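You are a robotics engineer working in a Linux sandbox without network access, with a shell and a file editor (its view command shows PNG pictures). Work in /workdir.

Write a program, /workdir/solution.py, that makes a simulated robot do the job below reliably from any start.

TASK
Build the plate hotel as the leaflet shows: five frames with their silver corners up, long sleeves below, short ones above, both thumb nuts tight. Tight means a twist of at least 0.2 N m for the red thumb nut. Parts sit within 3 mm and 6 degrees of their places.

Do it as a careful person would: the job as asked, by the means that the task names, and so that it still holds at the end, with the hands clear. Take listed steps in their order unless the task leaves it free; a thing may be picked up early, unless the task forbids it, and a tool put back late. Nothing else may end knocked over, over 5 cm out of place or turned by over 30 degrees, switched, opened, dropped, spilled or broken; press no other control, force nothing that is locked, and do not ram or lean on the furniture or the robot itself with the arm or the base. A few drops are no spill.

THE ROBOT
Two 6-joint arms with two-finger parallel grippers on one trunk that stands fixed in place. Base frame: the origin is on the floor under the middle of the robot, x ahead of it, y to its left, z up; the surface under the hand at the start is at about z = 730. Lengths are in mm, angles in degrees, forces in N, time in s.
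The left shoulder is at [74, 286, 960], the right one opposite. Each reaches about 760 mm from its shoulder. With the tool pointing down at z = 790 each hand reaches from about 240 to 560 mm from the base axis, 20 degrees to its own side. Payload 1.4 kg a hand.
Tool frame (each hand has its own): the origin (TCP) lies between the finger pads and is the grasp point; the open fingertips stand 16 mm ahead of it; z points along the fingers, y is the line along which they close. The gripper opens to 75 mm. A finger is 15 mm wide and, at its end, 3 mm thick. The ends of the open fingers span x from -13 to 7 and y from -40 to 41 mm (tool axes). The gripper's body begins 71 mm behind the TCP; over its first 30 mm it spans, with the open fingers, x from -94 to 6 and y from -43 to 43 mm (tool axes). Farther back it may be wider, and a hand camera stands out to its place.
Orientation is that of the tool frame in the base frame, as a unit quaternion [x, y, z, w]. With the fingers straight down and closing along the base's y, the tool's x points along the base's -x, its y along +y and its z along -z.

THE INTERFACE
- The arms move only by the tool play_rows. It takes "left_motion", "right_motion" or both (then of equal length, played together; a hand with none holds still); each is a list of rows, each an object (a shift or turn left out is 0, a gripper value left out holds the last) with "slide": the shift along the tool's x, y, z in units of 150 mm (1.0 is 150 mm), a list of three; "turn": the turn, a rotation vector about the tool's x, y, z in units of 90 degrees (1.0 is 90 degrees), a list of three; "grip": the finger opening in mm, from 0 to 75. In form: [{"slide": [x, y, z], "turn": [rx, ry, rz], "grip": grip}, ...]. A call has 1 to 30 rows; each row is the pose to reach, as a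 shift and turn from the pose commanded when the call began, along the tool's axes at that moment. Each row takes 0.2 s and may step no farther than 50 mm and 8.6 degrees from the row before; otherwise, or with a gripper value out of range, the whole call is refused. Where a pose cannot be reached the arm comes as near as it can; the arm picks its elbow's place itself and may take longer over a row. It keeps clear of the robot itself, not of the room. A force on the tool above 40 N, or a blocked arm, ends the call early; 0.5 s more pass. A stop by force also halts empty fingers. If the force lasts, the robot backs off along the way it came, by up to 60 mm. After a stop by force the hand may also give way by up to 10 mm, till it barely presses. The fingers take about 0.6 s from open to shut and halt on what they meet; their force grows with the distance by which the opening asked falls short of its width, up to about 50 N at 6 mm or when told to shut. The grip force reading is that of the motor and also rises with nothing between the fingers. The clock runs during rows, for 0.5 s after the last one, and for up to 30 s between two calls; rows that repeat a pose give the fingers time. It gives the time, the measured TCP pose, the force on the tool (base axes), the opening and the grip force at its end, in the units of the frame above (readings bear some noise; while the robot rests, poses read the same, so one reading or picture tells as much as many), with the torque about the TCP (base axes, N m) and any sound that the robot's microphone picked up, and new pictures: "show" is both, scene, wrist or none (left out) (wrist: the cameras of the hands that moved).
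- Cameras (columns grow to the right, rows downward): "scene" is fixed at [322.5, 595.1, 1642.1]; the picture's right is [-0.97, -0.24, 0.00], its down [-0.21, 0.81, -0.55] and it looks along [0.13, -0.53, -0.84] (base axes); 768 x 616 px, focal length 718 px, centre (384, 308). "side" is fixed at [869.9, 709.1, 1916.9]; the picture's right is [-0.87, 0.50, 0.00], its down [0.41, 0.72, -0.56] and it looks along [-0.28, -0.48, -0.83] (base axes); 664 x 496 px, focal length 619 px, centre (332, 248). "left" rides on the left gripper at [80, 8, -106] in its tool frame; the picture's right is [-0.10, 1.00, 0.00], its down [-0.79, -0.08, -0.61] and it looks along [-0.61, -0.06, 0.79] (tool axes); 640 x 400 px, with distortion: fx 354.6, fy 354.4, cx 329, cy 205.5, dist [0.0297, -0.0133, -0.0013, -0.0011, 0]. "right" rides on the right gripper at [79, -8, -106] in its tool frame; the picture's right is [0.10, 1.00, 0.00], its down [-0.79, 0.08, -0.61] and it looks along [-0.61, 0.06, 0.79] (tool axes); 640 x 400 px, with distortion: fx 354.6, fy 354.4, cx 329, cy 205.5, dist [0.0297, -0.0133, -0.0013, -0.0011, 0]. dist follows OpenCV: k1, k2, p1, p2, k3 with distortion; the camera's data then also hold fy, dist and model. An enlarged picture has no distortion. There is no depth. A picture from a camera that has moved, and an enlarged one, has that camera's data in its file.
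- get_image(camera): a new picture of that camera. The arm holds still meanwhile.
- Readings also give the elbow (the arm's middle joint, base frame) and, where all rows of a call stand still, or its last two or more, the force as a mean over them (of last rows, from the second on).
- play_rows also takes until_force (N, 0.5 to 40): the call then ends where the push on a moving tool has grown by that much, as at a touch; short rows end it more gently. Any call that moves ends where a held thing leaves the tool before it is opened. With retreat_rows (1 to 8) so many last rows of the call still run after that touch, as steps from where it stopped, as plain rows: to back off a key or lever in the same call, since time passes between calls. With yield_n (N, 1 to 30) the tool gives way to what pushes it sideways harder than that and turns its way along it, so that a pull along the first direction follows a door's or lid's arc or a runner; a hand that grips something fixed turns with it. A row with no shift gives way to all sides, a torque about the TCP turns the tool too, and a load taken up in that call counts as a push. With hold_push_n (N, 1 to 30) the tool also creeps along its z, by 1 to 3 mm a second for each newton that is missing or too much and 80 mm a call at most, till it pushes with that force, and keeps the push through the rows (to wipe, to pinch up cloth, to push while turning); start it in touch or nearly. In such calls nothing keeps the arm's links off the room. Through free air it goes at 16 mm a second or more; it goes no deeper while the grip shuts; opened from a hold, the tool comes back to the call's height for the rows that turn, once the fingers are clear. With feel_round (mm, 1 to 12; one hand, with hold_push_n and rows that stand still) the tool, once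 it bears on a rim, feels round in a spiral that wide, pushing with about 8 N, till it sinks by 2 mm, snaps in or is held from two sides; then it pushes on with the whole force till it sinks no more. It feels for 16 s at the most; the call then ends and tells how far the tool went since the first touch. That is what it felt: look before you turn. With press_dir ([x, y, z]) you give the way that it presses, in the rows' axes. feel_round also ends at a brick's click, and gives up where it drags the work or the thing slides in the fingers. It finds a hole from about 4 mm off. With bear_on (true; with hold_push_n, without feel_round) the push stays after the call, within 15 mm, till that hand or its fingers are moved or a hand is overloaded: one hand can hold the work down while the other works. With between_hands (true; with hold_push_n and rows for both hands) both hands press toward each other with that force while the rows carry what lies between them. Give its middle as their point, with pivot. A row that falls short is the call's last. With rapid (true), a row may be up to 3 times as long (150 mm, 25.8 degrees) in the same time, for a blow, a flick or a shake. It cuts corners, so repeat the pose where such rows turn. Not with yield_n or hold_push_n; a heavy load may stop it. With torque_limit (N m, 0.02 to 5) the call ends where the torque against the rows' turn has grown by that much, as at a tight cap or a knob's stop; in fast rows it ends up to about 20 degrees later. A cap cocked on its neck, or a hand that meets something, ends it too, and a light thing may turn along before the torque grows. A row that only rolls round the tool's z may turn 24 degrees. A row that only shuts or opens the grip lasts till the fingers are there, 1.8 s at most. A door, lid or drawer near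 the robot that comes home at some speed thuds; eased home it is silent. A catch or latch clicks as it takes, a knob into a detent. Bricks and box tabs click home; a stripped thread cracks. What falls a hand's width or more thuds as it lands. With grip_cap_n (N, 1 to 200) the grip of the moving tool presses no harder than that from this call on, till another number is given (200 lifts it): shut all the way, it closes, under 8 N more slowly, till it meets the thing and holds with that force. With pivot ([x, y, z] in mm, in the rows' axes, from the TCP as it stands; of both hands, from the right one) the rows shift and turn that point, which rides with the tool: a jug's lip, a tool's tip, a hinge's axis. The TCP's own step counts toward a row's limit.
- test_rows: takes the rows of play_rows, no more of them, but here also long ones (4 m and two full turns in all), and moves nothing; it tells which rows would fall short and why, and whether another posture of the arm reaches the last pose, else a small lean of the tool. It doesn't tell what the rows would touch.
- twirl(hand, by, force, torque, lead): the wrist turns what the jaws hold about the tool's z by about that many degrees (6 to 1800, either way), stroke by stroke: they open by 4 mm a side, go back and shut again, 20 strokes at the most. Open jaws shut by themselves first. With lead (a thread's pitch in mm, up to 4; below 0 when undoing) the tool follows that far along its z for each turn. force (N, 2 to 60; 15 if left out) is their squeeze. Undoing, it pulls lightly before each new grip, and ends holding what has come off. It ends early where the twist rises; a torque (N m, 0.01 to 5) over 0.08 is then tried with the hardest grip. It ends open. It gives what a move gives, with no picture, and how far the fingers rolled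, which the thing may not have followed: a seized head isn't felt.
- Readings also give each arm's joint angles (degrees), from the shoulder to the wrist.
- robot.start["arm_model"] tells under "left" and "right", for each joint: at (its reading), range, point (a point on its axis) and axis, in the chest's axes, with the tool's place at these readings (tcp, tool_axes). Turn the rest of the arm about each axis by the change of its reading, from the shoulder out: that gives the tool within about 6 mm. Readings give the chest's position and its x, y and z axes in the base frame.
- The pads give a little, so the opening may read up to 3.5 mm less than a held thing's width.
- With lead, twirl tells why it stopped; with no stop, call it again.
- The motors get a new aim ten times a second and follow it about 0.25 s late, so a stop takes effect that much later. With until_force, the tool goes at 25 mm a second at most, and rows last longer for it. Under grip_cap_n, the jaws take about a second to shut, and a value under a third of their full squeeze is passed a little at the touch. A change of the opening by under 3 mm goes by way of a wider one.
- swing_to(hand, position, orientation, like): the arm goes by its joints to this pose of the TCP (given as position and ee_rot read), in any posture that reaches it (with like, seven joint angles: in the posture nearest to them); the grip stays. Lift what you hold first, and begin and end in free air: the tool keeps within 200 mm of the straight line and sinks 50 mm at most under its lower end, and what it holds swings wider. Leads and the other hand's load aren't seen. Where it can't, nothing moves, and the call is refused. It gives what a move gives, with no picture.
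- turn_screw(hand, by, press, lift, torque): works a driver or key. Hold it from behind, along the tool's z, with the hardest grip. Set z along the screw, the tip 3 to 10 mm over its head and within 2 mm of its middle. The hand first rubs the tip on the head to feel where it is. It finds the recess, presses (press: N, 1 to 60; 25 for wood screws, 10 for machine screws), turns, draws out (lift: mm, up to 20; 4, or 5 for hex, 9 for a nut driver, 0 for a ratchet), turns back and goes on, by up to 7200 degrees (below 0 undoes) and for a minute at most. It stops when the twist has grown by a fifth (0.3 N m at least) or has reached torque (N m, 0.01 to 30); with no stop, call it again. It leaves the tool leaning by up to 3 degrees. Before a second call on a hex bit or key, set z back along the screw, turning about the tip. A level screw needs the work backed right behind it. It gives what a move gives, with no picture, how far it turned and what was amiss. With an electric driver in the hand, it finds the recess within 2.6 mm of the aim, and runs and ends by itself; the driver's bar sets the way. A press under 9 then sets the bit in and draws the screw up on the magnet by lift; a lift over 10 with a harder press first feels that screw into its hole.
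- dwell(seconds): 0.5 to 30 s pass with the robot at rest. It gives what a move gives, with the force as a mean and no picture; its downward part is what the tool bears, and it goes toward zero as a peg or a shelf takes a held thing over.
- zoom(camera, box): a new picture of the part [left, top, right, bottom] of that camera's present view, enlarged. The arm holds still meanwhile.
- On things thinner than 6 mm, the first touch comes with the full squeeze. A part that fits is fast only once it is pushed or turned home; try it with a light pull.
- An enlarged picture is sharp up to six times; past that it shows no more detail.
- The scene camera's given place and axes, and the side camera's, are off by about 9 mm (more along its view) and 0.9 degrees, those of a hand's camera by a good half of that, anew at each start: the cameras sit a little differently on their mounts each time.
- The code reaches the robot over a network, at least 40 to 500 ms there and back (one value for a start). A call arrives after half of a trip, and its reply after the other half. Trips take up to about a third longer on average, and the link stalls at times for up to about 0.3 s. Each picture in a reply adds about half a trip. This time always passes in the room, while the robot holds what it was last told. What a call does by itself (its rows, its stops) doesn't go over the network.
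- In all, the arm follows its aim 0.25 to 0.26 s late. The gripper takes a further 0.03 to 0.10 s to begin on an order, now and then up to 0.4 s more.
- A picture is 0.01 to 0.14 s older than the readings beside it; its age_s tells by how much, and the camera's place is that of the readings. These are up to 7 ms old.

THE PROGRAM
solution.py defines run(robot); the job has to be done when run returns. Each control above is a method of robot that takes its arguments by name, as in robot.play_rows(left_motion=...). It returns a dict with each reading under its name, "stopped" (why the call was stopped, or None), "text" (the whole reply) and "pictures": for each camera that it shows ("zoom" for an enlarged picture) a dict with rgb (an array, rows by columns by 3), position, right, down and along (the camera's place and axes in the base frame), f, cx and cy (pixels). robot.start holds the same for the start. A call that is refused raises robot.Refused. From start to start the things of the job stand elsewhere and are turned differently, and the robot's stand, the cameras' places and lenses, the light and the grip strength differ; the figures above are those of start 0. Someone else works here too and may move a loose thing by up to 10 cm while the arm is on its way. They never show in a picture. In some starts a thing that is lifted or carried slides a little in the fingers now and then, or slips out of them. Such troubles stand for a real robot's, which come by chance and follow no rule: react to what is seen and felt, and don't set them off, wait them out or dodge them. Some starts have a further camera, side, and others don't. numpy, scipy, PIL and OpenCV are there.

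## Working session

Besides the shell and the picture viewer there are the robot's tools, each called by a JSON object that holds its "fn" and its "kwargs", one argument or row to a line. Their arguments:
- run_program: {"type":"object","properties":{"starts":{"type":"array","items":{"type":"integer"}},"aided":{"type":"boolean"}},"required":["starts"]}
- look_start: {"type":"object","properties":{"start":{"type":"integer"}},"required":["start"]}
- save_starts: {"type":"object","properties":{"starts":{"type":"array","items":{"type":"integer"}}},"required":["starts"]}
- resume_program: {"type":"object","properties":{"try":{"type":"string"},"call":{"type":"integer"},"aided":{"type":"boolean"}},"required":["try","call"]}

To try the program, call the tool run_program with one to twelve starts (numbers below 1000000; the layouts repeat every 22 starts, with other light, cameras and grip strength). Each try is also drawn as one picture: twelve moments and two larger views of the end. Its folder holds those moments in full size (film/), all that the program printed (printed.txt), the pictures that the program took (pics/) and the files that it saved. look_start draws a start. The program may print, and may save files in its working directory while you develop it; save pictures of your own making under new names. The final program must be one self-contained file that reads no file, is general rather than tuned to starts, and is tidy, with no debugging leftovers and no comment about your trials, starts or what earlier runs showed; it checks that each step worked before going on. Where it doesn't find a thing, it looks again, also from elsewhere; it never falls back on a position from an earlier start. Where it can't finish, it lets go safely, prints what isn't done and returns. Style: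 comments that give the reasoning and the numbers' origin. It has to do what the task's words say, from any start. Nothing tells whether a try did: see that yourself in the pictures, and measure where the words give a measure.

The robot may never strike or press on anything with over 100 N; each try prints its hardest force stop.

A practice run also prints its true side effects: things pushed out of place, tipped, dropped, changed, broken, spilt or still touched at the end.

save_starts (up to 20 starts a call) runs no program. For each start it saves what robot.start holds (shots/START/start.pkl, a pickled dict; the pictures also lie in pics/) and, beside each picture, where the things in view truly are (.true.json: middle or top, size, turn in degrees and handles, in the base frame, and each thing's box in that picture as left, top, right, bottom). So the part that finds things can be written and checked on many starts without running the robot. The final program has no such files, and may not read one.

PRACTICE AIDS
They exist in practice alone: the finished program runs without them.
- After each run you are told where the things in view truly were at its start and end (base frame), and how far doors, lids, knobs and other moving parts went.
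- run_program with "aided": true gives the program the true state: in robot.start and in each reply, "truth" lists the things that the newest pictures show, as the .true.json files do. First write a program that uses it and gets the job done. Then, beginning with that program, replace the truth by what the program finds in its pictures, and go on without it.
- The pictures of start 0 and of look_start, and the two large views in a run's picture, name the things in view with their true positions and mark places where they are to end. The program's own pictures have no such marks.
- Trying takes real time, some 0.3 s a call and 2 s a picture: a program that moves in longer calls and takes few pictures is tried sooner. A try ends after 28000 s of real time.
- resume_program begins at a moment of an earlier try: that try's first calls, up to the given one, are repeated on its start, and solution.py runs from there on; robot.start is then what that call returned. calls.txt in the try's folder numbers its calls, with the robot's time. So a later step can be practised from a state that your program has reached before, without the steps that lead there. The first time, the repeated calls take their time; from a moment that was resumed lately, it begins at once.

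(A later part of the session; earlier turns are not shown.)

```bash
cd /workdir && cat dev/m3.py
```

```text
# ---------------------------------------------------------------- shapes

def corners(x0, x1, y0, y1, z0, z1):
    return np.array([(x, y, z) for x in (x0, x1) for y in (y0, y1) for z in (z0, z1)], float)


def prism(radius, z0, z1, x=0.):
    a = np.arange(12) * np.pi / 6
    return np.array([(x + radius * np.cos(b), radius * np.sin(b), z) for b in a for z in (z0, z1)])


def box_distance(X, box):
    return norm(np.maximum(np.maximum(box[..., 0] - X, X - box[..., 1]), 0))


def crossing(eye, X, boxes):
    """Where each ray from the eye through a point enters each box, as a share of the way; inf if it misses."""
    t = (boxes - eye[:, None]) / (X - eye + 1e-9)[:, None, :, None]
    enters, leaves = t.min(3).max(2), t.max(3).min(2)
    return np.where((enters < leaves) & (leaves > 0), enters, np.inf)


def contour(X, A, B, eye):
    """Which edge points, between faces of normals A and B, lie on the outline seen from the eye.

    Gives them with their tangents, turned so that the outside is to the same hand for all."""
    ray = X - eye
    a, b = (A * ray).sum(1), (B * ray).sum(1)
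    along = np.cross(A, B) * np.sign(a)[:, None]
    top = (A[:, 2] > .9) & (a < 0) | (B[:, 2] > .9) & (b < 0)
    return a * b < 0, along, top


def flanks(eye, x, radius, heights):
    """Outline of the side of an upright cylinder at (x, 0)."""
    spread = np.arccos(min(1., radius / np.hypot(eye[0] - x, eye[1])))
    sides = np.repeat([-1, 1], len(heights))
    a = np.arctan2(eye[1], eye[0] - x) + sides * spread
    X = np.c_[x + radius * np.cos(a), radius * np.sin(a), np.tile(heights, 2)]
    return X, -sides[:, None] * UP, sides != 0


class Slab:
    """A part made of boxes.  The `trim` boxes are of steel: they hide outline but have none."""

    def __init__(self, colour, boxes, trim, margin):
        self.colour, self.height = colour, boxes[0][5]
        self.boxes = np.sort(np.reshape(boxes + trim, (-1, 3, 2)), 2).astype(float)
        self.bounds = np.stack([self.boxes[..., 0].min(0), self.boxes[..., 1].max(0)], -1)
        self.hulls = [corners(*b) for b in boxes + trim]
        self.trim = np.arange(len(self.boxes)) >= len(boxes)
        edges = []
        for box in self.boxes[~self.trim]:
            for k in np.flatnonzero(np.ptp(box, axis=1) >= 15):
                i, j = (k + 1) % 3, (k + 2) % 3
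                for t in np.linspace(box[k, 0] + margin, box[k, 1] - margin, int(np.ptp(box[k]) / 4)):
                    for a, b in np.ndindex(2, 2):
                        e = np.zeros((3, 3))
                        e[0, [k, i, j]], e[1, i], e[2, j] = (t, box[i, a], box[j, b]), 2 * a - 1, 2 * b - 1
                        edges.append(e)
        self.edges = np.transpose(edges, (1, 0, 2))
        self.skin = self.edges[0][::7]
        self.marks = self.skin[::len(self.skin) // 8]

    def distance(self, X):
        return box_distance(X[..., None, :], self.boxes).min(-1)

    def outline(self, eye):
        seen, along, top = contour(*self.edges, eye)
        X, along, top = self.edges[0][seen], along[seen], top[seen]
        out = np.cross(along, X - eye)
        out /= norm(out)[:, None]
        beside, beyond, within = (np.isfinite(crossing(eye, X + k * out, self.boxes)) for k in (.3, 2, -1.5))
        free = ~(beside | beyond | within & self.trim).any(1)
        return X[free], along[free], top[free]


class Barrel:
    """A turned part that stands on its origin, as tiers of (radius, foot, top), the widest first."""

    def __init__(self, colour, *tiers):
        self.colour, self.tiers, (self.radius, _, self.height) = colour, tiers, tiers[0]
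        self.hulls = [prism(*tier) for tier in tiers]
        self.bounds = np.array([[-self.radius, self.radius]] * 2 + [[0, self.height]])
        self.boxes, self.skin = self.bounds[None] * [[.9], [.9], [1]], np.concatenate(self.hulls)[::3]
        self.marks = self.skin[::len(self.skin) // 8]

    def distance(self, X):
        return np.hypot(np.maximum(norm(X[..., :2]) - self.radius, 0), box_distance(X[..., 2:], self.bounds[2:]))

    def outline(self, eye):
        ring, pieces = about(2, np.arange(36) * 10 * DEG)[:, :, 0], []
        for tier in self.tiers:
            radius, foot, top = tier
            X = np.r_[ring * radius + foot * UP, ring * radius + top * UP]
            seen, *rim = contour(X, np.r_[ring, ring], np.repeat([-UP, UP], 36, 0), eye)
            sides = flanks(eye, 0, radius, np.arange(foot + 2, top - 1, 2.))
            piece = [np.r_[a[seen], b] for a, b in zip([X] + rim, sides)]
            for other in set(self.tiers) - {tier}:
                ray = piece[0] - eye
                nearest = -(ray[:, :2] @ eye[:2]) / (ray[:, :2] ** 2).sum(1)
                t = np.clip(nearest, *np.sort((np.array(other[1:])[:, None] - eye[2]) / ray[:, 2], 0))
                piece = [a[norm(eye[:2] + t[:, None] * ray[:, :2]) > other[0] + .3] for a in piece]
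            pieces.append(piece)
        return [np.concatenate(a) for a in zip(*pieces)]


class Rod:
    """The bare length of one of the base's rods."""

    def __init__(self, x, foot):
        self.x, self.heights = x, np.arange(ROD_TOP - 3, foot + 1, -1.)

    def outline(self, eye):
        return flanks(eye, self.x, ROD_RADIUS, self.heights)


class Fingers:
    """The fingers at an opening: their outline in the hand's own camera, in the tool frame."""
    colour = 'dark'
    # Straight stretches of one finger's outline, y counted from its pad.
    LINES = np.array([[(5.1, 3.3, 13), (5.1, 6.8, -6.3)], [(5.1, 8.9, -13.8), (5.4, 22.2, -46.2)],
                      [(-49.7, 2.1, -32.2), (-13, -.12, 9)], [(-4.3, -.2, 15.7), (1.4, .2, 17)],
                      [(4.2, 1.2, 17.3), (4.5, 1.7, 17.3)]])

    def __init__(self, opening):
        self.opening = opening

    def outline(self, eye):
        X = np.concatenate([np.linspace(a, b, n) for (a, b), n in zip(self.LINES, (10, 16, 16, 4, 2))])
        along = np.repeat(self.LINES[:, 1] - self.LINES[:, 0], (10, 16, 16, 4, 2), 0)
        X, along = X + [0, self.opening / 2, 0], along / norm(along)[:, None]
        return np.r_[X, X * [1, -1, 1]], np.r_[along, along * [-1, 1, -1]], np.ones(2 * len(X), bool)


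def hand_hulls(side, opening):
    """Convex pieces of a hand in its tool frame: fingers, body, wrist, camera stalk, camera."""
    levels = [corners(-9, 6, 0, 3, 17, 17), corners(-31, 6, 0, 7.7, -10, -10),
              corners(-68, 6, 1, 25, -52, -52), corners(-88, 6, 1, 25, -71, -71)]
    finger = [np.r_[a[::2], b[::2]] + [0, opening / 2, 0] for a, b in zip(levels, levels[1:])]
    y = 9 * SIGN[side]
    return finger + [h * [1, -1, 1] for h in finger] + [
        corners(-6, 6, -45, 45, -71, -55), corners(-94, 6, -45, 45, -101, -71), prism(36, -200, -101, -44),
        corners(-10, 85, y - 7, y + 7, -129, -115), corners(75, 108, y - 15, y + 15, -139, -105)]


# Sizes of the kit in mm, as measured in close pictures.  The rods and a frame's holes are SPAN
# to either side of the middle.  The white peg plate is fixed to the table and no part of the job.
SPAN, ROD_RADIUS, ROD_TOP = 84., 4., 214.
BOTH = (-1, 1)
SILVER_CORNERS = [b for s in BOTH for u in BOTH for b in ((54 * s, 68 * s, 44 * u, 47 * u, 12, 18),
                                                          (65 * s, 68 * s, 33 * u, 47 * u, 12, 18))]
SHAPES = {
    'base': Slab('dark', [(-102, 102, -52, 52, 0, 14)],
                 [(s * SPAN - 4, s * SPAN + 4, -4, 4, 14, ROD_TOP) for s in BOTH], 8),
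    'frame': Slab('dark', [b for s in BOTH for b in ((-68, 68, 31 * s, 47 * s, 6, 12), (52 * s, 68 * s, -47, 47, 6, 12),
                                                     (68 * s, 99 * s, -15.5, 15.5, 0, 12))], SILVER_CORNERS, 3.5),
    'plate': Slab('white', [(-99, 99, -44, 44, 5.8, 6)],
                  [(x - 3, x + 3, 23 * s, 29 * s, 6, 16) for x in (-81, -27, 27, 81) for s in BOTH], 8),
    'long': Barrel('blue', (9., 0., 40.)), 'short': Barrel('yellow', (9., 0., 24.)),
    'nut': Barrel('red', (13.6, 5., 16.), (8.25, 0., 5.))}
# The robot's own trunk, a table-like plate behind the work.
TRUNK = np.array([[-100., 175.], [-430., 430.], [810., 895.]])


# ---------------------------------------------------------------- pictures

# Mixes of red, green and blue in which a part of the named colour is darker than all around it.
MIXES = {'dark': (1 / 3, 1 / 3, 1 / 3), 'white': (-.6, -.6, -.6), 'blue': (1, 0, -.55), 'yellow': (-.32, -.32, 1),
         'red': (-.55, 1, 0), 'steel': np.eye(3)}


def sample(image, uv):
    """The image at any array of pixel places."""
    shape = uv.shape[:-1]
    rows = np.resize(uv.astype(np.float32), (int(np.prod(shape)) // 1024 + 1, 1024, 2))
    values = cv2.remap(image, rows, None, cv2.INTER_LINEAR, borderMode=cv2.BORDER_REPLICATE)
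    return values.reshape((-1,) + image.shape[2:])[:int(np.prod(shape))].reshape(shape + image.shape[2:])


class View:
    def __init__(self, camera, picture):
        self.camera, self.rgb, self.dist = camera, picture['rgb'], picture.get('dist')
        self.f = np.array([picture['f'], picture.get('fy', picture['f'])])
        self.c = np.array([picture['cx'], picture['cy']]) - .5
        self.size = np.array(self.rgb.shape[1::-1])
        axes = np.array([picture['right'], picture['down'], picture['along']]).T
        self.given = pose(picture['position'], Rotation.from_matrix(axes).as_matrix())
        self.mixes = {}

    def mix(self, colour):
        if colour not in self.mixes:
            self.mixes[colour] = cv2.GaussianBlur(np.float32(self.rgb) @ np.float32(MIXES[colour]), (0, 0), .7)
        return self.mixes[colour]

    def patches(self, colour):
        """Where the picture has a colour; its median counts as white."""
        if (colour,) not in self.mixes:
            rgb = self.mix('steel') + 10
            r, g, b = np.log(rgb / np.median(rgb[::4, ::4], (0, 1))).transpose(2, 0, 1)
            self.mixes[colour,] = np.uint8({'blue': (b - r > .35) & (b - g > .17), 'red': (r - g > .35) & (g - b < .3),
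                                            'yellow': (g - b > .27) & (r - g < .7 * (g - b)) & (r - g > .03)}[colour])
        return self.mixes[colour,]

    def bend(self, u):
        if self.dist is None:
            return u
        k1, k2, p1, p2, _ = self.dist
        x, y = u[..., 0], u[..., 1]
        r = np.minimum(x * x + y * y, 2)
        g = 1 + k1 * r + k2 * r * r
        return np.stack([x * g + 2 * p1 * x * y + p2 * (r + 2 * x * x),
                         y * g + p1 * (r + 2 * y * y) + 2 * p2 * x * y], -1)

    def px(self, X):
        """Pixels of points in the camera's frame."""
        return self.bend(X[..., :2] / np.maximum(X[..., 2:], 5)) * self.f + self.c

    def ray(self, uv):
        u = (np.asarray(uv, float) - self.c) / self.f
        return np.append(2 * u - self.bend(u), 1)

    def inside(self, uv, border=4):
        return ((uv > border) & (uv < self.size - border)).all(-1)

    def grain(self, T):
        """How many pixels an edge of a part at T is unsure by: half a pixel of blur, 0.08 mm of shape."""
        return .5 + .08 * self.f[0] / norm(T[:3, 3])

    def depths(self, hulls):
        """Rough depth picture of convex pieces given in the camera's frame, each grown by two pixels."""
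        depth = np.full(self.rgb.shape[:2], np.inf, np.float32)
        for hull in sorted((h for h in hulls if h[:, 2].max() > 20), key=lambda h: -h[:, 2].mean()):
            # What reaches behind the camera is cut off just before it.
            a, b = hull[hull[:, 2] > 20, None], hull[hull[:, 2] <= 20]
            hull = np.r_[a[:, 0], (a + (b - a) * (a[..., 2:] - 20) / (a - b)[..., 2:]).reshape(-1, 3)]
            outline = cv2.convexHull(np.clip(self.px(hull), -3e4, 3e4).round().astype(np.int32))
            cv2.fillConvexPoly(depth, outline, float(hull[:, 2].min()))
        return cv2.erode(depth, np.ones((5, 5), np.uint8))


class Trace:
    """The visible outline of a shape at pose T in the camera's frame, and how it moves with T."""

    def __init__(self, view, shape, T, hidden):
        X, along, top = shape.outline(inv(T)[:3, 3])
        Y = apply(T, X)
        uv = view.px(Y)
        keep = view.inside(uv) & (Y[:, 2] > 20)
        keep[keep] = ~hidden(Y[keep])
        self.share, self.X, self.uv, self.top = keep.sum() / max(1, len(keep)), X[keep], uv[keep], top[keep]
        d = view.px(apply(T, self.X + .2 * along[keep])) - self.uv
        self.normal = d[:, ::-1] * [1, -1] / (norm(d)[:, None] + 1e-9)
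        steps = np.diag([.1] * 3 + [1e-3] * 3)
        self.flow = np.stack([(view.px(apply(T @ twist(e), self.X)) - self.uv) / e.sum() for e in steps], -1)
        self.J = np.einsum('nk,nkj->nj', self.normal, self.flow)


def rough_fit(view, shape, trace, S):
    """Grid search along the three ways in which the outline is least sure; S is the pose's covariance."""
    L = np.linalg.cholesky(S)
    pick = np.linspace(0, len(trace.X) - 1, min(len(trace.X), 90)).astype(int)
    flow = trace.flow[pick] @ L
    power, modes = np.linalg.eigh(np.einsum('nki,nkj->ij', flow, flow) / len(pick))
    sigma, modes = np.sqrt(power[-3:]), modes[:, -3:]
    if sigma[-1] < 1.5:
        return np.zeros(6), 4.
    step = max(2., sigma[-1] / 6)
    axes = [np.arange(-n, n + 1) * step / s for s, n in zip(sigma, 3.2 * sigma // step)]
    grid = np.stack(np.meshgrid(*axes), -1).reshape(-1, 3)
    grid = grid[norm(grid) < 3.3]
    image = view.mix(shape.colour)
    image = np.log(image + 30) if shape.colour == 'dark' else image / 60
    if isinstance(shape, Barrel):
        image = .2 * image - view.patches(shape.colour)
    slope = np.dstack(np.gradient(cv2.GaussianBlur(image, (0, 0), .8 * step))[::-1]) * step
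    found = sample(slope, trace.uv[pick] + np.einsum('nkj,gj->gnk', flow @ modes, grid))
    score = np.clip((found * trace.normal[pick]).sum(-1), -.1, .2).mean(1) - .001 * norm(grid) ** 2
    return L @ modes @ grid[score.argmax()], 2.5 * step


def edge_offsets(view, shape, trace, reach, shaded):
    """How far outward of each outline point the picture's edge lies, and its strength."""
    s = np.arange(-reach - 1, reach + 1.01, .5)
    uv = trace.uv[:, None] + s[:, None] * trace.normal[:, None]
    level = sample(view.mix(shape.colour), uv)
    merit = slope = level[:, 2:] - level[:, :-2]
    if isinstance(shape, Barrel):
        # An edge from black to white may be the stronger, but it doesn't have the part's colour just inside it.
        merit = slope * (.2 + sample(view.patches(shape.colour), uv[:, 1:-1] - 2 * trace.normal[:, None]))
    if shape.colour == 'dark':
        # Where a part meets the table its shadow smears the edge outward; the relative slope is truer.
        slope = np.where(shaded[:, None], slope * 80 / (10 + level[:, 1:-1]), slope)
        merit = slope / (30 + level[:, :-2])
    i = (merit * np.exp(-.5 * (s[1:-1] / (reach + 1)) ** 2))[:, 1:-1].argmax(1) + 1
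    row = np.arange(len(i))
    for _ in range(2):
        i = np.clip(i + (slope[row, i + 1] > slope[row, i]) - (slope[row, i - 1] > slope[row, i]), 1, len(s) - 4)
    a, b, c = slope[row, i - 1], slope[row, i], slope[row, i + 1]
    return s[1:-1][i] + .5 * np.clip(.5 * (a - c) / np.minimum(a - 2 * b + c, -1e-3), -1, 1), b


class Fit:
    """A shape fitted to a picture's edges, from pose T with covariance S.

    It holds the pose found, the information H and pull g that the edges alone give about it,
    the share of the outline that is in sight, how much of that met an edge (sharp), and that with allowances (good)."""

    def __init__(self, view, shape, T, S, hidden, resting):
        trace = Trace(view, shape, T, hidden)
        self.sharp, self.good, self.share = 0., 0., trace.share
        if len(trace.X) < 12:
            return
        jump, reach = rough_fit(view, shape, trace, S)
        self.T, bloom, grain = T @ twist(jump), 0., view.grain(T)
        # The last unknown is by how many pixels blur and glare shift all edges outward.
        prior = np.diag([0.] * 6 + [1 / .3 ** 2])
        prior[:6, :6] = np.linalg.inv(S)
        for reach in np.geomspace(reach, 2.5 * grain + 1, 5):
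            trace = Trace(view, shape, self.T, hidden)
            if len(trace.X) < 12:
                return
            shaded = ~trace.top & resting
            offset, strength = edge_offsets(view, shape, trace, reach, shaded)
            J, step = np.c_[trace.J, np.ones(len(offset))], np.zeros(7)
            trust = (strength > 4) * np.where(shaded, .15, 1) / grain ** 2
            away = np.r_[untwist(inv(T) @ self.T), bloom]
            for width in (.4, .25, .18):
                miss = offset - bloom - J @ step
                w = trust / (1 + (miss / (reach * width)) ** 2)
                H = J.T @ (w[:, None] * J)
                step = np.linalg.solve(H + prior, J.T @ (w * (offset - bloom)) - prior @ away)
            miss = offset - bloom - J @ step
            self.T, bloom = self.T @ twist(step[:6]), bloom + step[6]
        # Neighbouring edge points err alike, so four count as one.
        self.H = (H[:6, :6] - np.outer(H[6, :6], H[6, :6]) / (H[6, 6] + prior[6, 6])) / 4
        self.g = J[:, :6].T @ (w * miss) / 4
        met = (strength > 4) & (abs(miss) < 1.6 * grain)
        self.met, self.trace = met, trace  # DEV
        if met.sum() >= 12:
            # Before black, a part may show no sharp edge.  A black one is then given the benefit of the doubt,
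            # a coloured one if its colour ends about there.
            image = view.patches(shape.colour) if isinstance(shape, Barrel) else view.mix(shape.colour)
            inner, outer = (sample(image, trace.uv + k * (1.5 + 2 * grain) * trace.normal) for k in BOTH)
            mute = inner > outer if isinstance(shape, Barrel) else (shape.colour == 'dark') & (
                np.maximum(inner, outer) < .65 * np.median(inner[met]) + .35 * np.median(outer[met]))
            self.sharp, self.good = met.mean(), met.sum() / (len(met) - .75 * (mute & ~met).sum())


class RodFit:
    """The like for a rod.  Steel may be lighter or darker than what lies behind it, so the rod is
    found as the straight line along which short pieces show two sharp edges, its width apart."""

    def __init__(self, view, shape, T, S, hidden, resting):
        trace = Trace(view, shape, T, hidden)
        self.good, self.share, self.T = 0., trace.share, T
        if len(trace.X) < 12:
            return
        side = np.sign(trace.normal @ trace.normal[0])
        J, z = trace.J * side[:, None], trace.X[:, 2]
        reach = 3.5 * np.sqrt(np.einsum('ni,ij,nj->n', J, S, J).max()) + 2
        s = np.arange(-reach, reach, .25)
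        level = sample(view.mix('steel'), trace.uv[:, None] + s[:, None] * (trace.normal * side[:, None])[:, None])
        slope, piece = np.gradient(level, .25, axis=1), (ROD_TOP - 3 - z) // 8
        pieces = [[(piece == k) & (side == u) for u in BOTH] for k in np.unique(piece)]
        pieces = [p for p in pieces if min(map(np.sum, p)) >= 4]
        if not pieces:
            return
        edges = np.sqrt([[norm(slope[m].mean(0)) for m in p] for p in pieces])
        rows = np.array([J[a | b].mean(0) for a, b in pieces])
        # The line may slant only as far as the rod's lean is in doubt.
        slant = 3 * np.sqrt((rows[-1] - rows[0]) @ S @ (rows[-1] - rows[0])) + .01
        t = np.array([z[a | b].mean() for a, b in pieces])
        t = (t - t.mean()) / max(np.ptp(t), 1)
        lines = s[:, None, None] + np.linspace(-slant, slant, 21)[:, None] * t
        met = np.array([[np.interp(lines[..., k], s, e, 0, 0) for e in pair] for k, pair in enumerate(edges)])
        score = np.minimum(met, 5).mean((0, 1)) + .2 * met.mean((0, 1)) - .4 * (s[:, None] / reach) ** 2
        i, j = np.unravel_index(score.argmax(), score.shape)
        rival = score[abs(s - s[i]) > 3 * view.grain(T) + 1].max(initial=0)
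        self.good = (met[..., i, j].min(1) > 1.5).mean() * (score[i, j] > 1.12 * rival)
        w = 1 / view.grain(T) ** 2 * min(1, 4 / len(rows))
        self.H, self.g = w * rows.T @ rows, w * rows.T @ lines[i, j]
        trace.uv = trace.uv + np.interp(-z, -np.array([z[a | b].mean() for a, b in pieces]), lines[i, j])[:, None] * trace.normal * side[:, None]; self.trace, self.met, self.rod = trace, np.ones(len(z), bool), (score[i, j], rival, lines[i, j])  # DEV


# ---------------------------------------------------------------- what is where

class Part:
    """A thing on the table.  Its pose is `rest` with the filter's twist, relative to its holder:
    a hand's side, the base that it is stacked on, or None for the room.  `finder` is where it was first seen from."""

    def __init__(self, kind, finder=np.zeros(3)):
        self.kind, self.shape, self.votes, self.finder = kind, SHAPES.get(kind), 1, finder
        self.rest, self.holder = np.eye(4), None


def adjoint(T):
    """Turns a twist in the frame T into one in the outer frame."""
    R = T[:3, :3]
    return np.block([[R, np.cross(T[:3, 3], R.T).T], [0 * R, R]])


# No fit is trusted beyond FLOOR.  STRAY is what the arm model misses at a joint, SAG how far a link bends per N m.
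FLOOR = np.array([.12] * 3 + [.06 * DEG] * 3)
STRAY = np.array([.08, .08, .1, .12, .12, .12]) * DEG
SAG = np.array([0, 0, .5]) * DEG


class Belief:
    """One Kalman filter over the errors of arms and cameras and the poses of all parts."""

    def __init__(self, arms):
        self.arms, self.parts, self.slots = arms, [], {}
        self.x, self.P = np.zeros(0), np.zeros((0, 0))
        self.mounts, self.faded = {}, {}
        # The cameras' errors are those that the robot's description names.
        for camera in ('scene', 'side'):
            self.renew(camera, [7, 7, 15] + [.7 * DEG] * 3)
        for side in SIGN:
            self.renew(side, [3.5, 3.5, 7] + [.5 * DEG] * 3)
            self.renew((side, 'zero'), [1.5 * DEG] * 6)
            self.renew((side, 'sag'), [.15 * DEG, .25 * DEG, .4 * DEG])
            self.renew((side, 'lash'), [.04 * DEG] * 6)
            self.renew((side, 'stray'), STRAY)

    def renew(self, key, sigma):
        """Start a block of the state afresh, at zero with these standard deviations."""
        if key not in self.slots:
            self.slots[key] = np.arange(len(sigma)) + len(self.x)
            self.x, self.P = np.pad(self.x, (0, len(sigma))), np.pad(self.P, (0, len(sigma)))
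        i = self.slots[key]
        self.x[i], self.P[i], self.P[:, i] = 0, 0, 0
        self.P[i, i] = np.square(sigma)

    def doubt(self, part, across, up=0., yaw=0., tilt=0.):
        """Covariance in the part's own axes of a pose that is unsure by so many mm and degrees."""
        R = np.kron(np.eye(2), self.where(part)[:3, :3])
        return R.T @ np.diag(np.square([across, across, up, tilt * DEG, tilt * DEG, yaw * DEG])) @ R

    def loosen(self, part, *doubt):
        self.P[np.ix_(self.slots[part], self.slots[part])] += self.doubt(part, *doubt)

    def put(self, part, T, doubt, holder=None):
        part.rest, part.holder = inv(self.where(holder)) @ T, holder
        self.renew(part, np.zeros(6))
        self.loosen(part, *doubt)
        if part not in self.parts:
            self.parts.append(part)

    def forget(self, part):
        self.parts = [p for p in self.parts if p is not part]

    def loose(self, *kinds):
        return [p for p in self.parts if p.holder is None and p.kind in kinds]

    def fade(self, side):
        """Let what the arm model misses fade as the posture changes."""
        q, i = self.arms[side].q, self.slots[side, 'stray']
        keep = np.exp(-norm(q - self.faded.get(side, q)) / (30 * DEG))
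        self.faded[side] = q
        self.x[i] *= keep
        self.P[i] *= keep
        self.P[:, i] *= keep
        self.P[i, i] += (1 - keep ** 2) * STRAY ** 2

    def slack(self, side, q):
        """True joint angles less the read ones, apart from the play."""
        zero, sag, stray = (self.x[self.slots[side, k]] for k in ('zero', 'sag', 'stray'))
        return zero + stray + np.r_[0, SAG + sag, 0, 0] * self.arms[side].torques(q)

    def joints(self, side):
        arm = self.arms[side]
        return arm.q + self.slack(side, arm.q) + (self.x[self.slots[side, 'lash']] - LASH) * arm.play

    def where(self, thing):
        """True pose of a part, of a hand (given by its side) or of the camera that took a view."""
        if thing is None:
            return np.eye(4)
        if thing in SIGN:
            return fk(thing, self.joints(thing))
        if isinstance(thing, View):
            given = self.where(thing.camera) @ self.mounts[thing.camera] if thing.camera in SIGN else thing.given
            return given @ twist(self.x[self.slots[thing.camera]])
        own = twist(self.x[self.slots[thing]]) if thing in self.slots else np.eye(4)
        return self.where(thing.holder) @ thing.rest @ own

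    def sway(self, thing):
        """How that pose moves with the state, as twists in the room."""
        J = np.zeros((6, len(self.x)))
        if thing in SIGN:
            arm = self.arms[thing]
            places, axes = chain(thing, self.joints(thing))[1:]
            screws = np.c_[np.cross(places, axes), axes].T
            J[:, self.slots[thing, 'zero']] = J[:, self.slots[thing, 'stray']] = screws
            J[:, self.slots[thing, 'lash']] = screws * arm.play
            J[:, self.slots[thing, 'sag']] = (screws * arm.torques(arm.q))[:, 1:4]
        elif isinstance(thing, View):
            J = self.sway(thing.camera if thing.camera in SIGN else None)
            J[:, self.slots[thing.camera]] = adjoint(self.where(thing))
        elif thing is not None:
            J = self.sway(thing.holder)
            if thing in self.slots:
                J[:, self.slots[thing]] = adjoint(self.where(thing))
        return J

    def relation(self, view, part):
        """A part's pose in a view's camera, and how it moves with the state."""
        T = self.where(part)
        return inv(self.where(view)) @ T, adjoint(inv(T)) @ (self.sway(part) - self.sway(view))

    def depths(self, view, parts):
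        """Depth picture of these parts and of the robot."""
        hulls = [apply(T, h) for p in parts for T in [self.where(p)] for h in p.shape.hulls]
        hulls.append(corners(*TRUNK.ravel()))
        for side, arm in self.arms.items():
            T, joints, axes = chain(side, self.joints(side))
            hulls += [apply(T, h) for h in hand_hulls(side, arm.opening)[:8 if side == view.camera else None]]
            if side != view.camera:
                joints[5] -= 70 * axes[4]
                hulls += [np.concatenate([p + corners(*[-36, 36] * 3) for p in joints[i:i + 2]]) for i in range(1, 5)]
        back = inv(self.where(view))
        return view.depths([apply(back, h) for h in hulls])

    def cover(self, view, but):
        """Gives a test of which points in the camera's frame are hidden by the robot or by other parts."""
        depth, eye = self.depths(view, []), self.where(view)
        others = [(inv(self.where(p)) @ eye, p.shape.boxes + [[-.7, .7], [-.7, .7], [0, 0]]) for p in self.parts if p is not but]

        def hidden(Y):
            out = depth[tuple(view.px(Y).round().astype(int).T[::-1])] < Y[:, 2]
            for T, boxes in others:
                out |= crossing(T[:3, 3], apply(T, Y), boxes).min(1) < 1 - 2 / Y[:, 2]
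            return out
        return hidden

    def measure(self, view, part, shape, hidden, least, search=None):
        """Fit a shape at a part's pose; a good fit updates the state.  Gives the fit.

        `search` is the pose's covariance to search with, where that isn't the filter's."""
        for side in {view.camera, part.holder} & set(SIGN):
            self.fade(side)
        T, J = self.relation(view, part)
        floor = (FLOOR * (6 if part.kind == 'plate' else 1)) ** 2
        S = (J @ self.P @ J.T if search is None else search) + np.diag(floor)
        fit = (RodFit if isinstance(shape, Rod) else Fit)(view, shape, T, S, hidden, part.holder not in SIGN)
        if fit.good < least and part.holder in SIGN:
            # The search may have caught on a like part behind the held one.
            fit = Fit(view, shape, T, S / 9, hidden, False)
        fit.taken = fit.good >= least
        FITS.append((part, fit))  # DEV
        if fit.taken:
            damp = np.linalg.inv(np.eye(6) + fit.H * floor)
            H, g, prior = damp @ fit.H, damp @ fit.g, self.x
            for _ in range(2):
                T, J = self.relation(view, part)
                gain = self.P @ J.T @ np.linalg.inv(np.eye(6) + H @ J @ self.P @ J.T)
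                self.x = prior + gain @ (g - H @ (untwist(inv(fit.T) @ T) - J @ (self.x - prior)))
            self.P = self.P - gain @ (H @ J @ self.P)
            self.P = (self.P + self.P.T) / 2
        return fit

    def see(self, view, part, least=.6, search=None):
        return self.measure(view, part, part.shape, self.cover(view, part), least, search)

    def see_rod(self, view, base, end, foot):
        """Measure the rod at one end of the base, as far as it stands bare above `foot`."""
        return self.measure(view, base, Rod(end * SPAN, foot), self.cover(view, base), .5)

    def see_fingers(self, view):
        """The fingers' shape is known, so their outline tells where the camera sits on the hand."""
        fingers = Part('fingers')
        fingers.holder = view.camera
        return self.measure(view, fingers, Fingers(self.arms[view.camera].opening), lambda Y: Y[:, 2] < 0, .6)
```

```bash
cd /workdir && cat dev/m5.py
```

```text
# ---------------------------------------------------------------- finding things

CELL = 3.5
GROUND = np.stack(np.meshgrid(np.arange(170, 920, CELL), np.arange(-640, 600, CELL), TABLE + 7, indexing='ij'), -1)[:, :, 0]
# The peg plate lies across the table, right in front of the robot.
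PLATE_AREA = (GROUND[..., 0] > 230) & (GROUND[..., 0] < 560) & (abs(GROUND[..., 1]) < 180)


@lru_cache(None)
def stencils(kind):
    """Yaws, and for each a flat part from above: weights that sum to 1 where it is dark, to -1 next to that."""
    shape, steps = SHAPES[kind], np.arange(-38, 39) * CELL
    X = np.stack(np.meshgrid(steps, steps, shape.height, indexing='ij'), -1)[:, :, 0]
    yaws, out = np.arange(84, 97, 2) * DEG if kind == 'plate' else np.arange(24) * np.pi / 24, []
    for yaw in yaws:
        d = shape.distance(X @ about(2, yaw))
        dark, light = d == 0, (d > 3) & (d < 18)
        if kind == 'plate':
            dark = (d > 0) & (d < CELL)
            light = (d < 14) & ~dark
        out.append(np.float32(dark / dark.sum() - light / light.sum()))
    return yaws, out


def flat_guesses(view, eye, hidden, kind):
    """Poses at which the picture, laid onto the table, looks like a flat part of this kind."""
    X = apply(inv(eye), GROUND)
    uv = view.px(X)
    known = view.inside(uv) & (X[..., 2] > 50) & (sample(np.float32(hidden), uv) == 0)
    if known.sum() < 500:
        return []
    level = sample(view.mix('dark'), uv)
    level = np.uint8(np.where(known, level, np.percentile(level[known], 60)))
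    if kind == 'plate':
        # It is hardly lighter than the table, but a thin dark seam runs round it.
        like = np.clip(cv2.morphologyEx(level, cv2.MORPH_BLACKHAT, np.ones((5, 5))) / (level + 1.) / .1, 0, 1)
    else:
        table = cv2.blur(cv2.dilate(cv2.medianBlur(level, 7), np.ones((41, 41))), (41, 41))
        like = np.clip((.75 - level / (table + 1.)) / .25, 0, 1) - .5
    yaws, masks = stencils(kind)
    scores = np.array([cv2.filter2D(np.float32(like * known), -1, mask) for mask in masks])
    best = scores.max(0)
    likely = (best > .25) & PLATE_AREA if kind == 'plate' else best > .55
    peaks = sorted(np.argwhere(likely & (best == cv2.dilate(best, np.ones((17, 17))))), key=lambda p: -best[tuple(p)])
    return [flat(*GROUND[i, j, :2], yaws[scores[:, i, j].argmax()]) for i, j in peaks[:6]]


def blobs(view, colour):
    """Convex outlines of the patches of a colour."""
    patches = cv2.findContours(view.patches(colour), cv2.RETR_EXTERNAL, cv2.CHAIN_APPROX_NONE)[0]
    return [np.float32(cv2.convexHull(p)[:, 0]) for p in patches if cv2.contourArea(p) > 25]


def barrel_guesses(view, eye, hidden, kind, floor):
    """Resting poses that explain the patches of a small part's colour."""
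    shape, found = SHAPES[kind], []
    # A sleeve is alike at both ends; a nut may also lie the other way round, or on its head.
    ring, hull = about(2, np.arange(24) * 15 * DEG), np.concatenate(shape.hulls)
    turns = np.r_[[np.eye(3)], ring[:12] @ about(1, np.pi / 2)]
    turns = np.r_[turns, turns @ about(0, np.pi)] if kind == 'nut' else turns
    for blob in blobs(view, shape.colour):
        moments = cv2.moments(blob)
        middle = np.array([moments['m10'], moments['m01']]) / moments['m00']
        ray, options = eye[:3, :3] @ view.ray(middle), []
        if ray[2] > -.2 or hidden[int(middle[1]), int(middle[0])] or not view.inside(blob, 2).all():
            continue
        # A nut can also rest on the rims of its boss and head, at 43 degrees, but only a close view tells that.
        for R in np.r_[turns, ring @ about(1, 43 * DEG)] if kind == 'nut' and moments['m00'] > 1000 else turns:
            rise = ((shape.height / 2 * UP - hull) @ R[2]).max()
            at = lambda z: eye[:3, 3] + ray * (z + rise - eye[2, 3]) / ray[2]
            T = pose(at(floor(at(TABLE + 3))) - shape.height / 2 * R[:, 2], R)
            drawn = cv2.convexHull(np.float32(view.px(apply(inv(eye) @ T, hull))))
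            common = cv2.intersectConvexConvex(drawn, blob)[0]
            options.append((common / (cv2.contourArea(drawn) + moments['m00'] - common), T))
        # Most parts stand, so standing wins a near tie; the smaller the patch, the less its shape tells.
        overlap, T = max(options, key=lambda o: o[0] + (o[1][2, 2] > .9) * (.02 + 1.5 / np.sqrt(moments['m00'])))
        if overlap > .58:
            found.append(T)
    return found


KIT = {'base': 1, 'frame': 5, 'long': 4, 'short': 4, 'nut': 2}
SINGLE = ('plate', 'base')


class World(Belief):
    """The belief, kept in step with what pictures show: parts turn up, move and vanish."""

    def __init__(self, arms):
        super().__init__(arms)
        self.fallen, self.wary, self.mirages = set(), False, []

    def middle(self, part):
        return apply(self.where(part), [0, 0, part.shape.height / 2])

    def lose(self, part):
        self.forget(part)
        self.fallen.add(part.kind)
        self.wary = True

    def disbelieve(self, part):
        """Forget a part that a close look didn't show.  From afar, a nut on a rod passes for one on the table behind it,
        so the camera that found the part isn't believed again about that place."""
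        self.forget(part)
        self.mirages.append((self.middle(part), part.finder))

    def missing(self):
        """The kinds of which fewer are known than there should be."""
        return [kind for kind, count in {'plate': 1, **KIT}.items() if sum(p.kind == kind for p in self.parts) < count]

    def room(self):
        """The peg plate's place, by which the table and all around it are known; None till it is found."""
        plates = self.loose('plate')
        return flat(*self.where(plates[0])[:2, 3], wrap(yaw_of(self.where(plates[0])) + np.pi / 2, np.pi)) if plates else None

    def on_table(self, p, margin=0.):
        """The table as measured from the peg plate, less the corner in which the leaflet stands."""
        x, y, _ = np.moveaxis(apply(inv(self.room()), p), -1, 0)
        return (x > margin - 125) & (abs(y) < 490 - margin) & (x < np.where(y > -130 - margin, 335, 500) - margin)

    def floor(self, p):
        """Height of what lies under a point: the table, or the top of a flat thing."""
        return max([TABLE] + [TABLE + part.shape.height for part in self.loose(*SINGLE)
                              if (abs(apply(inv(self.where(part)), p)[:2]) < part.shape.bounds[:2, 1]).all()])

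    def survey(self, view):
        """Measure all parts in a view, and look for new ones.  Gives the parts that it showed."""
        eye, seen = self.where(view), []
        # Large near parts go first: they set the camera's pose right for the small ones.
        for part in sorted(self.parts, key=lambda p: (p.shape.colour != 'dark', norm(self.middle(p) - eye[:3, 3]))):
            if part.holder is None or part.holder in SIGN:
                fit = self.see(view, part)
                if fit.taken or fit.share > .35 and self.trace_down(view, part):
                    seen.append(part)
                    part.votes = min(part.votes + 1, 2)
                elif fit.share > .6 and seen and part.holder is None:
                    part.votes = max(part.votes - 1, 0)
        for kind in ('plate', *KIT):
            if kind not in SINGLE or not any(p in seen or p.votes == 2 for p in self.loose(kind)):
                seen += self.discover(view, kind, seen)
        self.parts = [p for p in self.parts if p.votes > 0 or p.kind in SINGLE]
        return seen

    def trace_down(self, view, part):
        """Whether a loose part is seen near where it was believed to be: a flat one may have been pushed,
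        a small one may lean on an edge.

        Seen at under 22 degrees, dark parts run into each other, and a wide search would take one edge for another."""
        line, small = self.where(view)[:3, 3] - self.where(part)[:3, 3], isinstance(part.shape, Barrel)
        if part.holder is not None or part.kind == 'plate' or not small and line[2] < np.sin(22 * DEG) * norm(line):
            return False
        before = self.P.copy()
        self.loosen(part, *((3, 2, 3, 12) if small else (12, .5, 7, .05)))
        seen = self.see(view, part, .75).taken
        self.P = self.P if seen else before
        return seen

    def discover(self, view, kind, seen):
        """Add the parts of a kind that a view shows besides those seen; each replaces what was thought to be there."""
        eye, found, small = self.where(view), [], isinstance(SHAPES[kind], Barrel)
        known = [p for p in self.parts if p.kind != 'plate' and (p in seen or p.holder is not None)]
        hidden = np.isfinite(self.depths(view, [p for p in known if p.shape.colour == SHAPES[kind].colour]))
        # A part that has fallen may have come to rest on another, higher and aslant.
        up, tilt = (6, 10 if small else 4) if kind in self.fallen else (1.5, 1.5) if small else (.1, .05)

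        def replaced(old, T):
            if old in known + found or old.kind in SINGLE:
                return old.kind == kind and kind in SINGLE
            return isinstance(old.shape, Barrel) == small and norm(self.middle(old) - T[:3, 3]) < (20 if small else 70)

        for T in barrel_guesses(view, eye, hidden, kind, self.floor) if small else flat_guesses(view, eye, hidden, kind):
            if self.room() is not None and not self.on_table(T[:3, 3], -25):
                continue
            if any(norm(T[:3, 3] - place) < 35 and norm(eye[:3, 3] - finder) < 40 for place, finder in self.mirages):
                continue
            part, before = Part(kind, eye[:3, 3]), self.parts
            self.parts = [old for old in before if not replaced(old, T)]
            self.put(part, T, (40, up, 10, tilt))
            if not self.see(view, part, .72, self.doubt(part, 4, max(up, 1), 4, max(tilt, 1))).taken:
                self.parts = before
            elif kind in SINGLE:
                self.restack(part)
                return [part]
            else:
                found.append(part)
        return found

    def restack(self, base):
        """What was stacked on a base that has been found anew goes with it, each part on the rod that it was on."""
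        for part in self.stack() if base.kind == 'base' else ():
            if self.where(base)[:3, 0] @ self.where(part.holder)[:3, 0] < 0:
                part.rest = pose(R=about(2, np.pi)) @ part.rest
            part.holder = base

    def stack(self):
        return [p for p in self.parts if isinstance(p.holder, Part)]

    def turned_over(self, view, part):
        """Whether a view fits a part clearly better the other way up; if so, that is believed from now on."""
        T, hidden = self.relation(view, part)[0], self.cover(view, part)
        over = pose([0, 0, part.shape.bounds[2, 1]], about(0, np.pi))
        same, other = (Fit(view, part.shape, T @ turn, self.doubt(part, 3, 1.5, 2, 1.5), hidden, True).sharp
                       for turn in (np.eye(4), over))
        say('  way up', part.kind, same, other)  # DEV
        if other > same + .06:
            self.put(part, self.where(part) @ over, (5, 2, 2, 2))
        return other > same + .06
```

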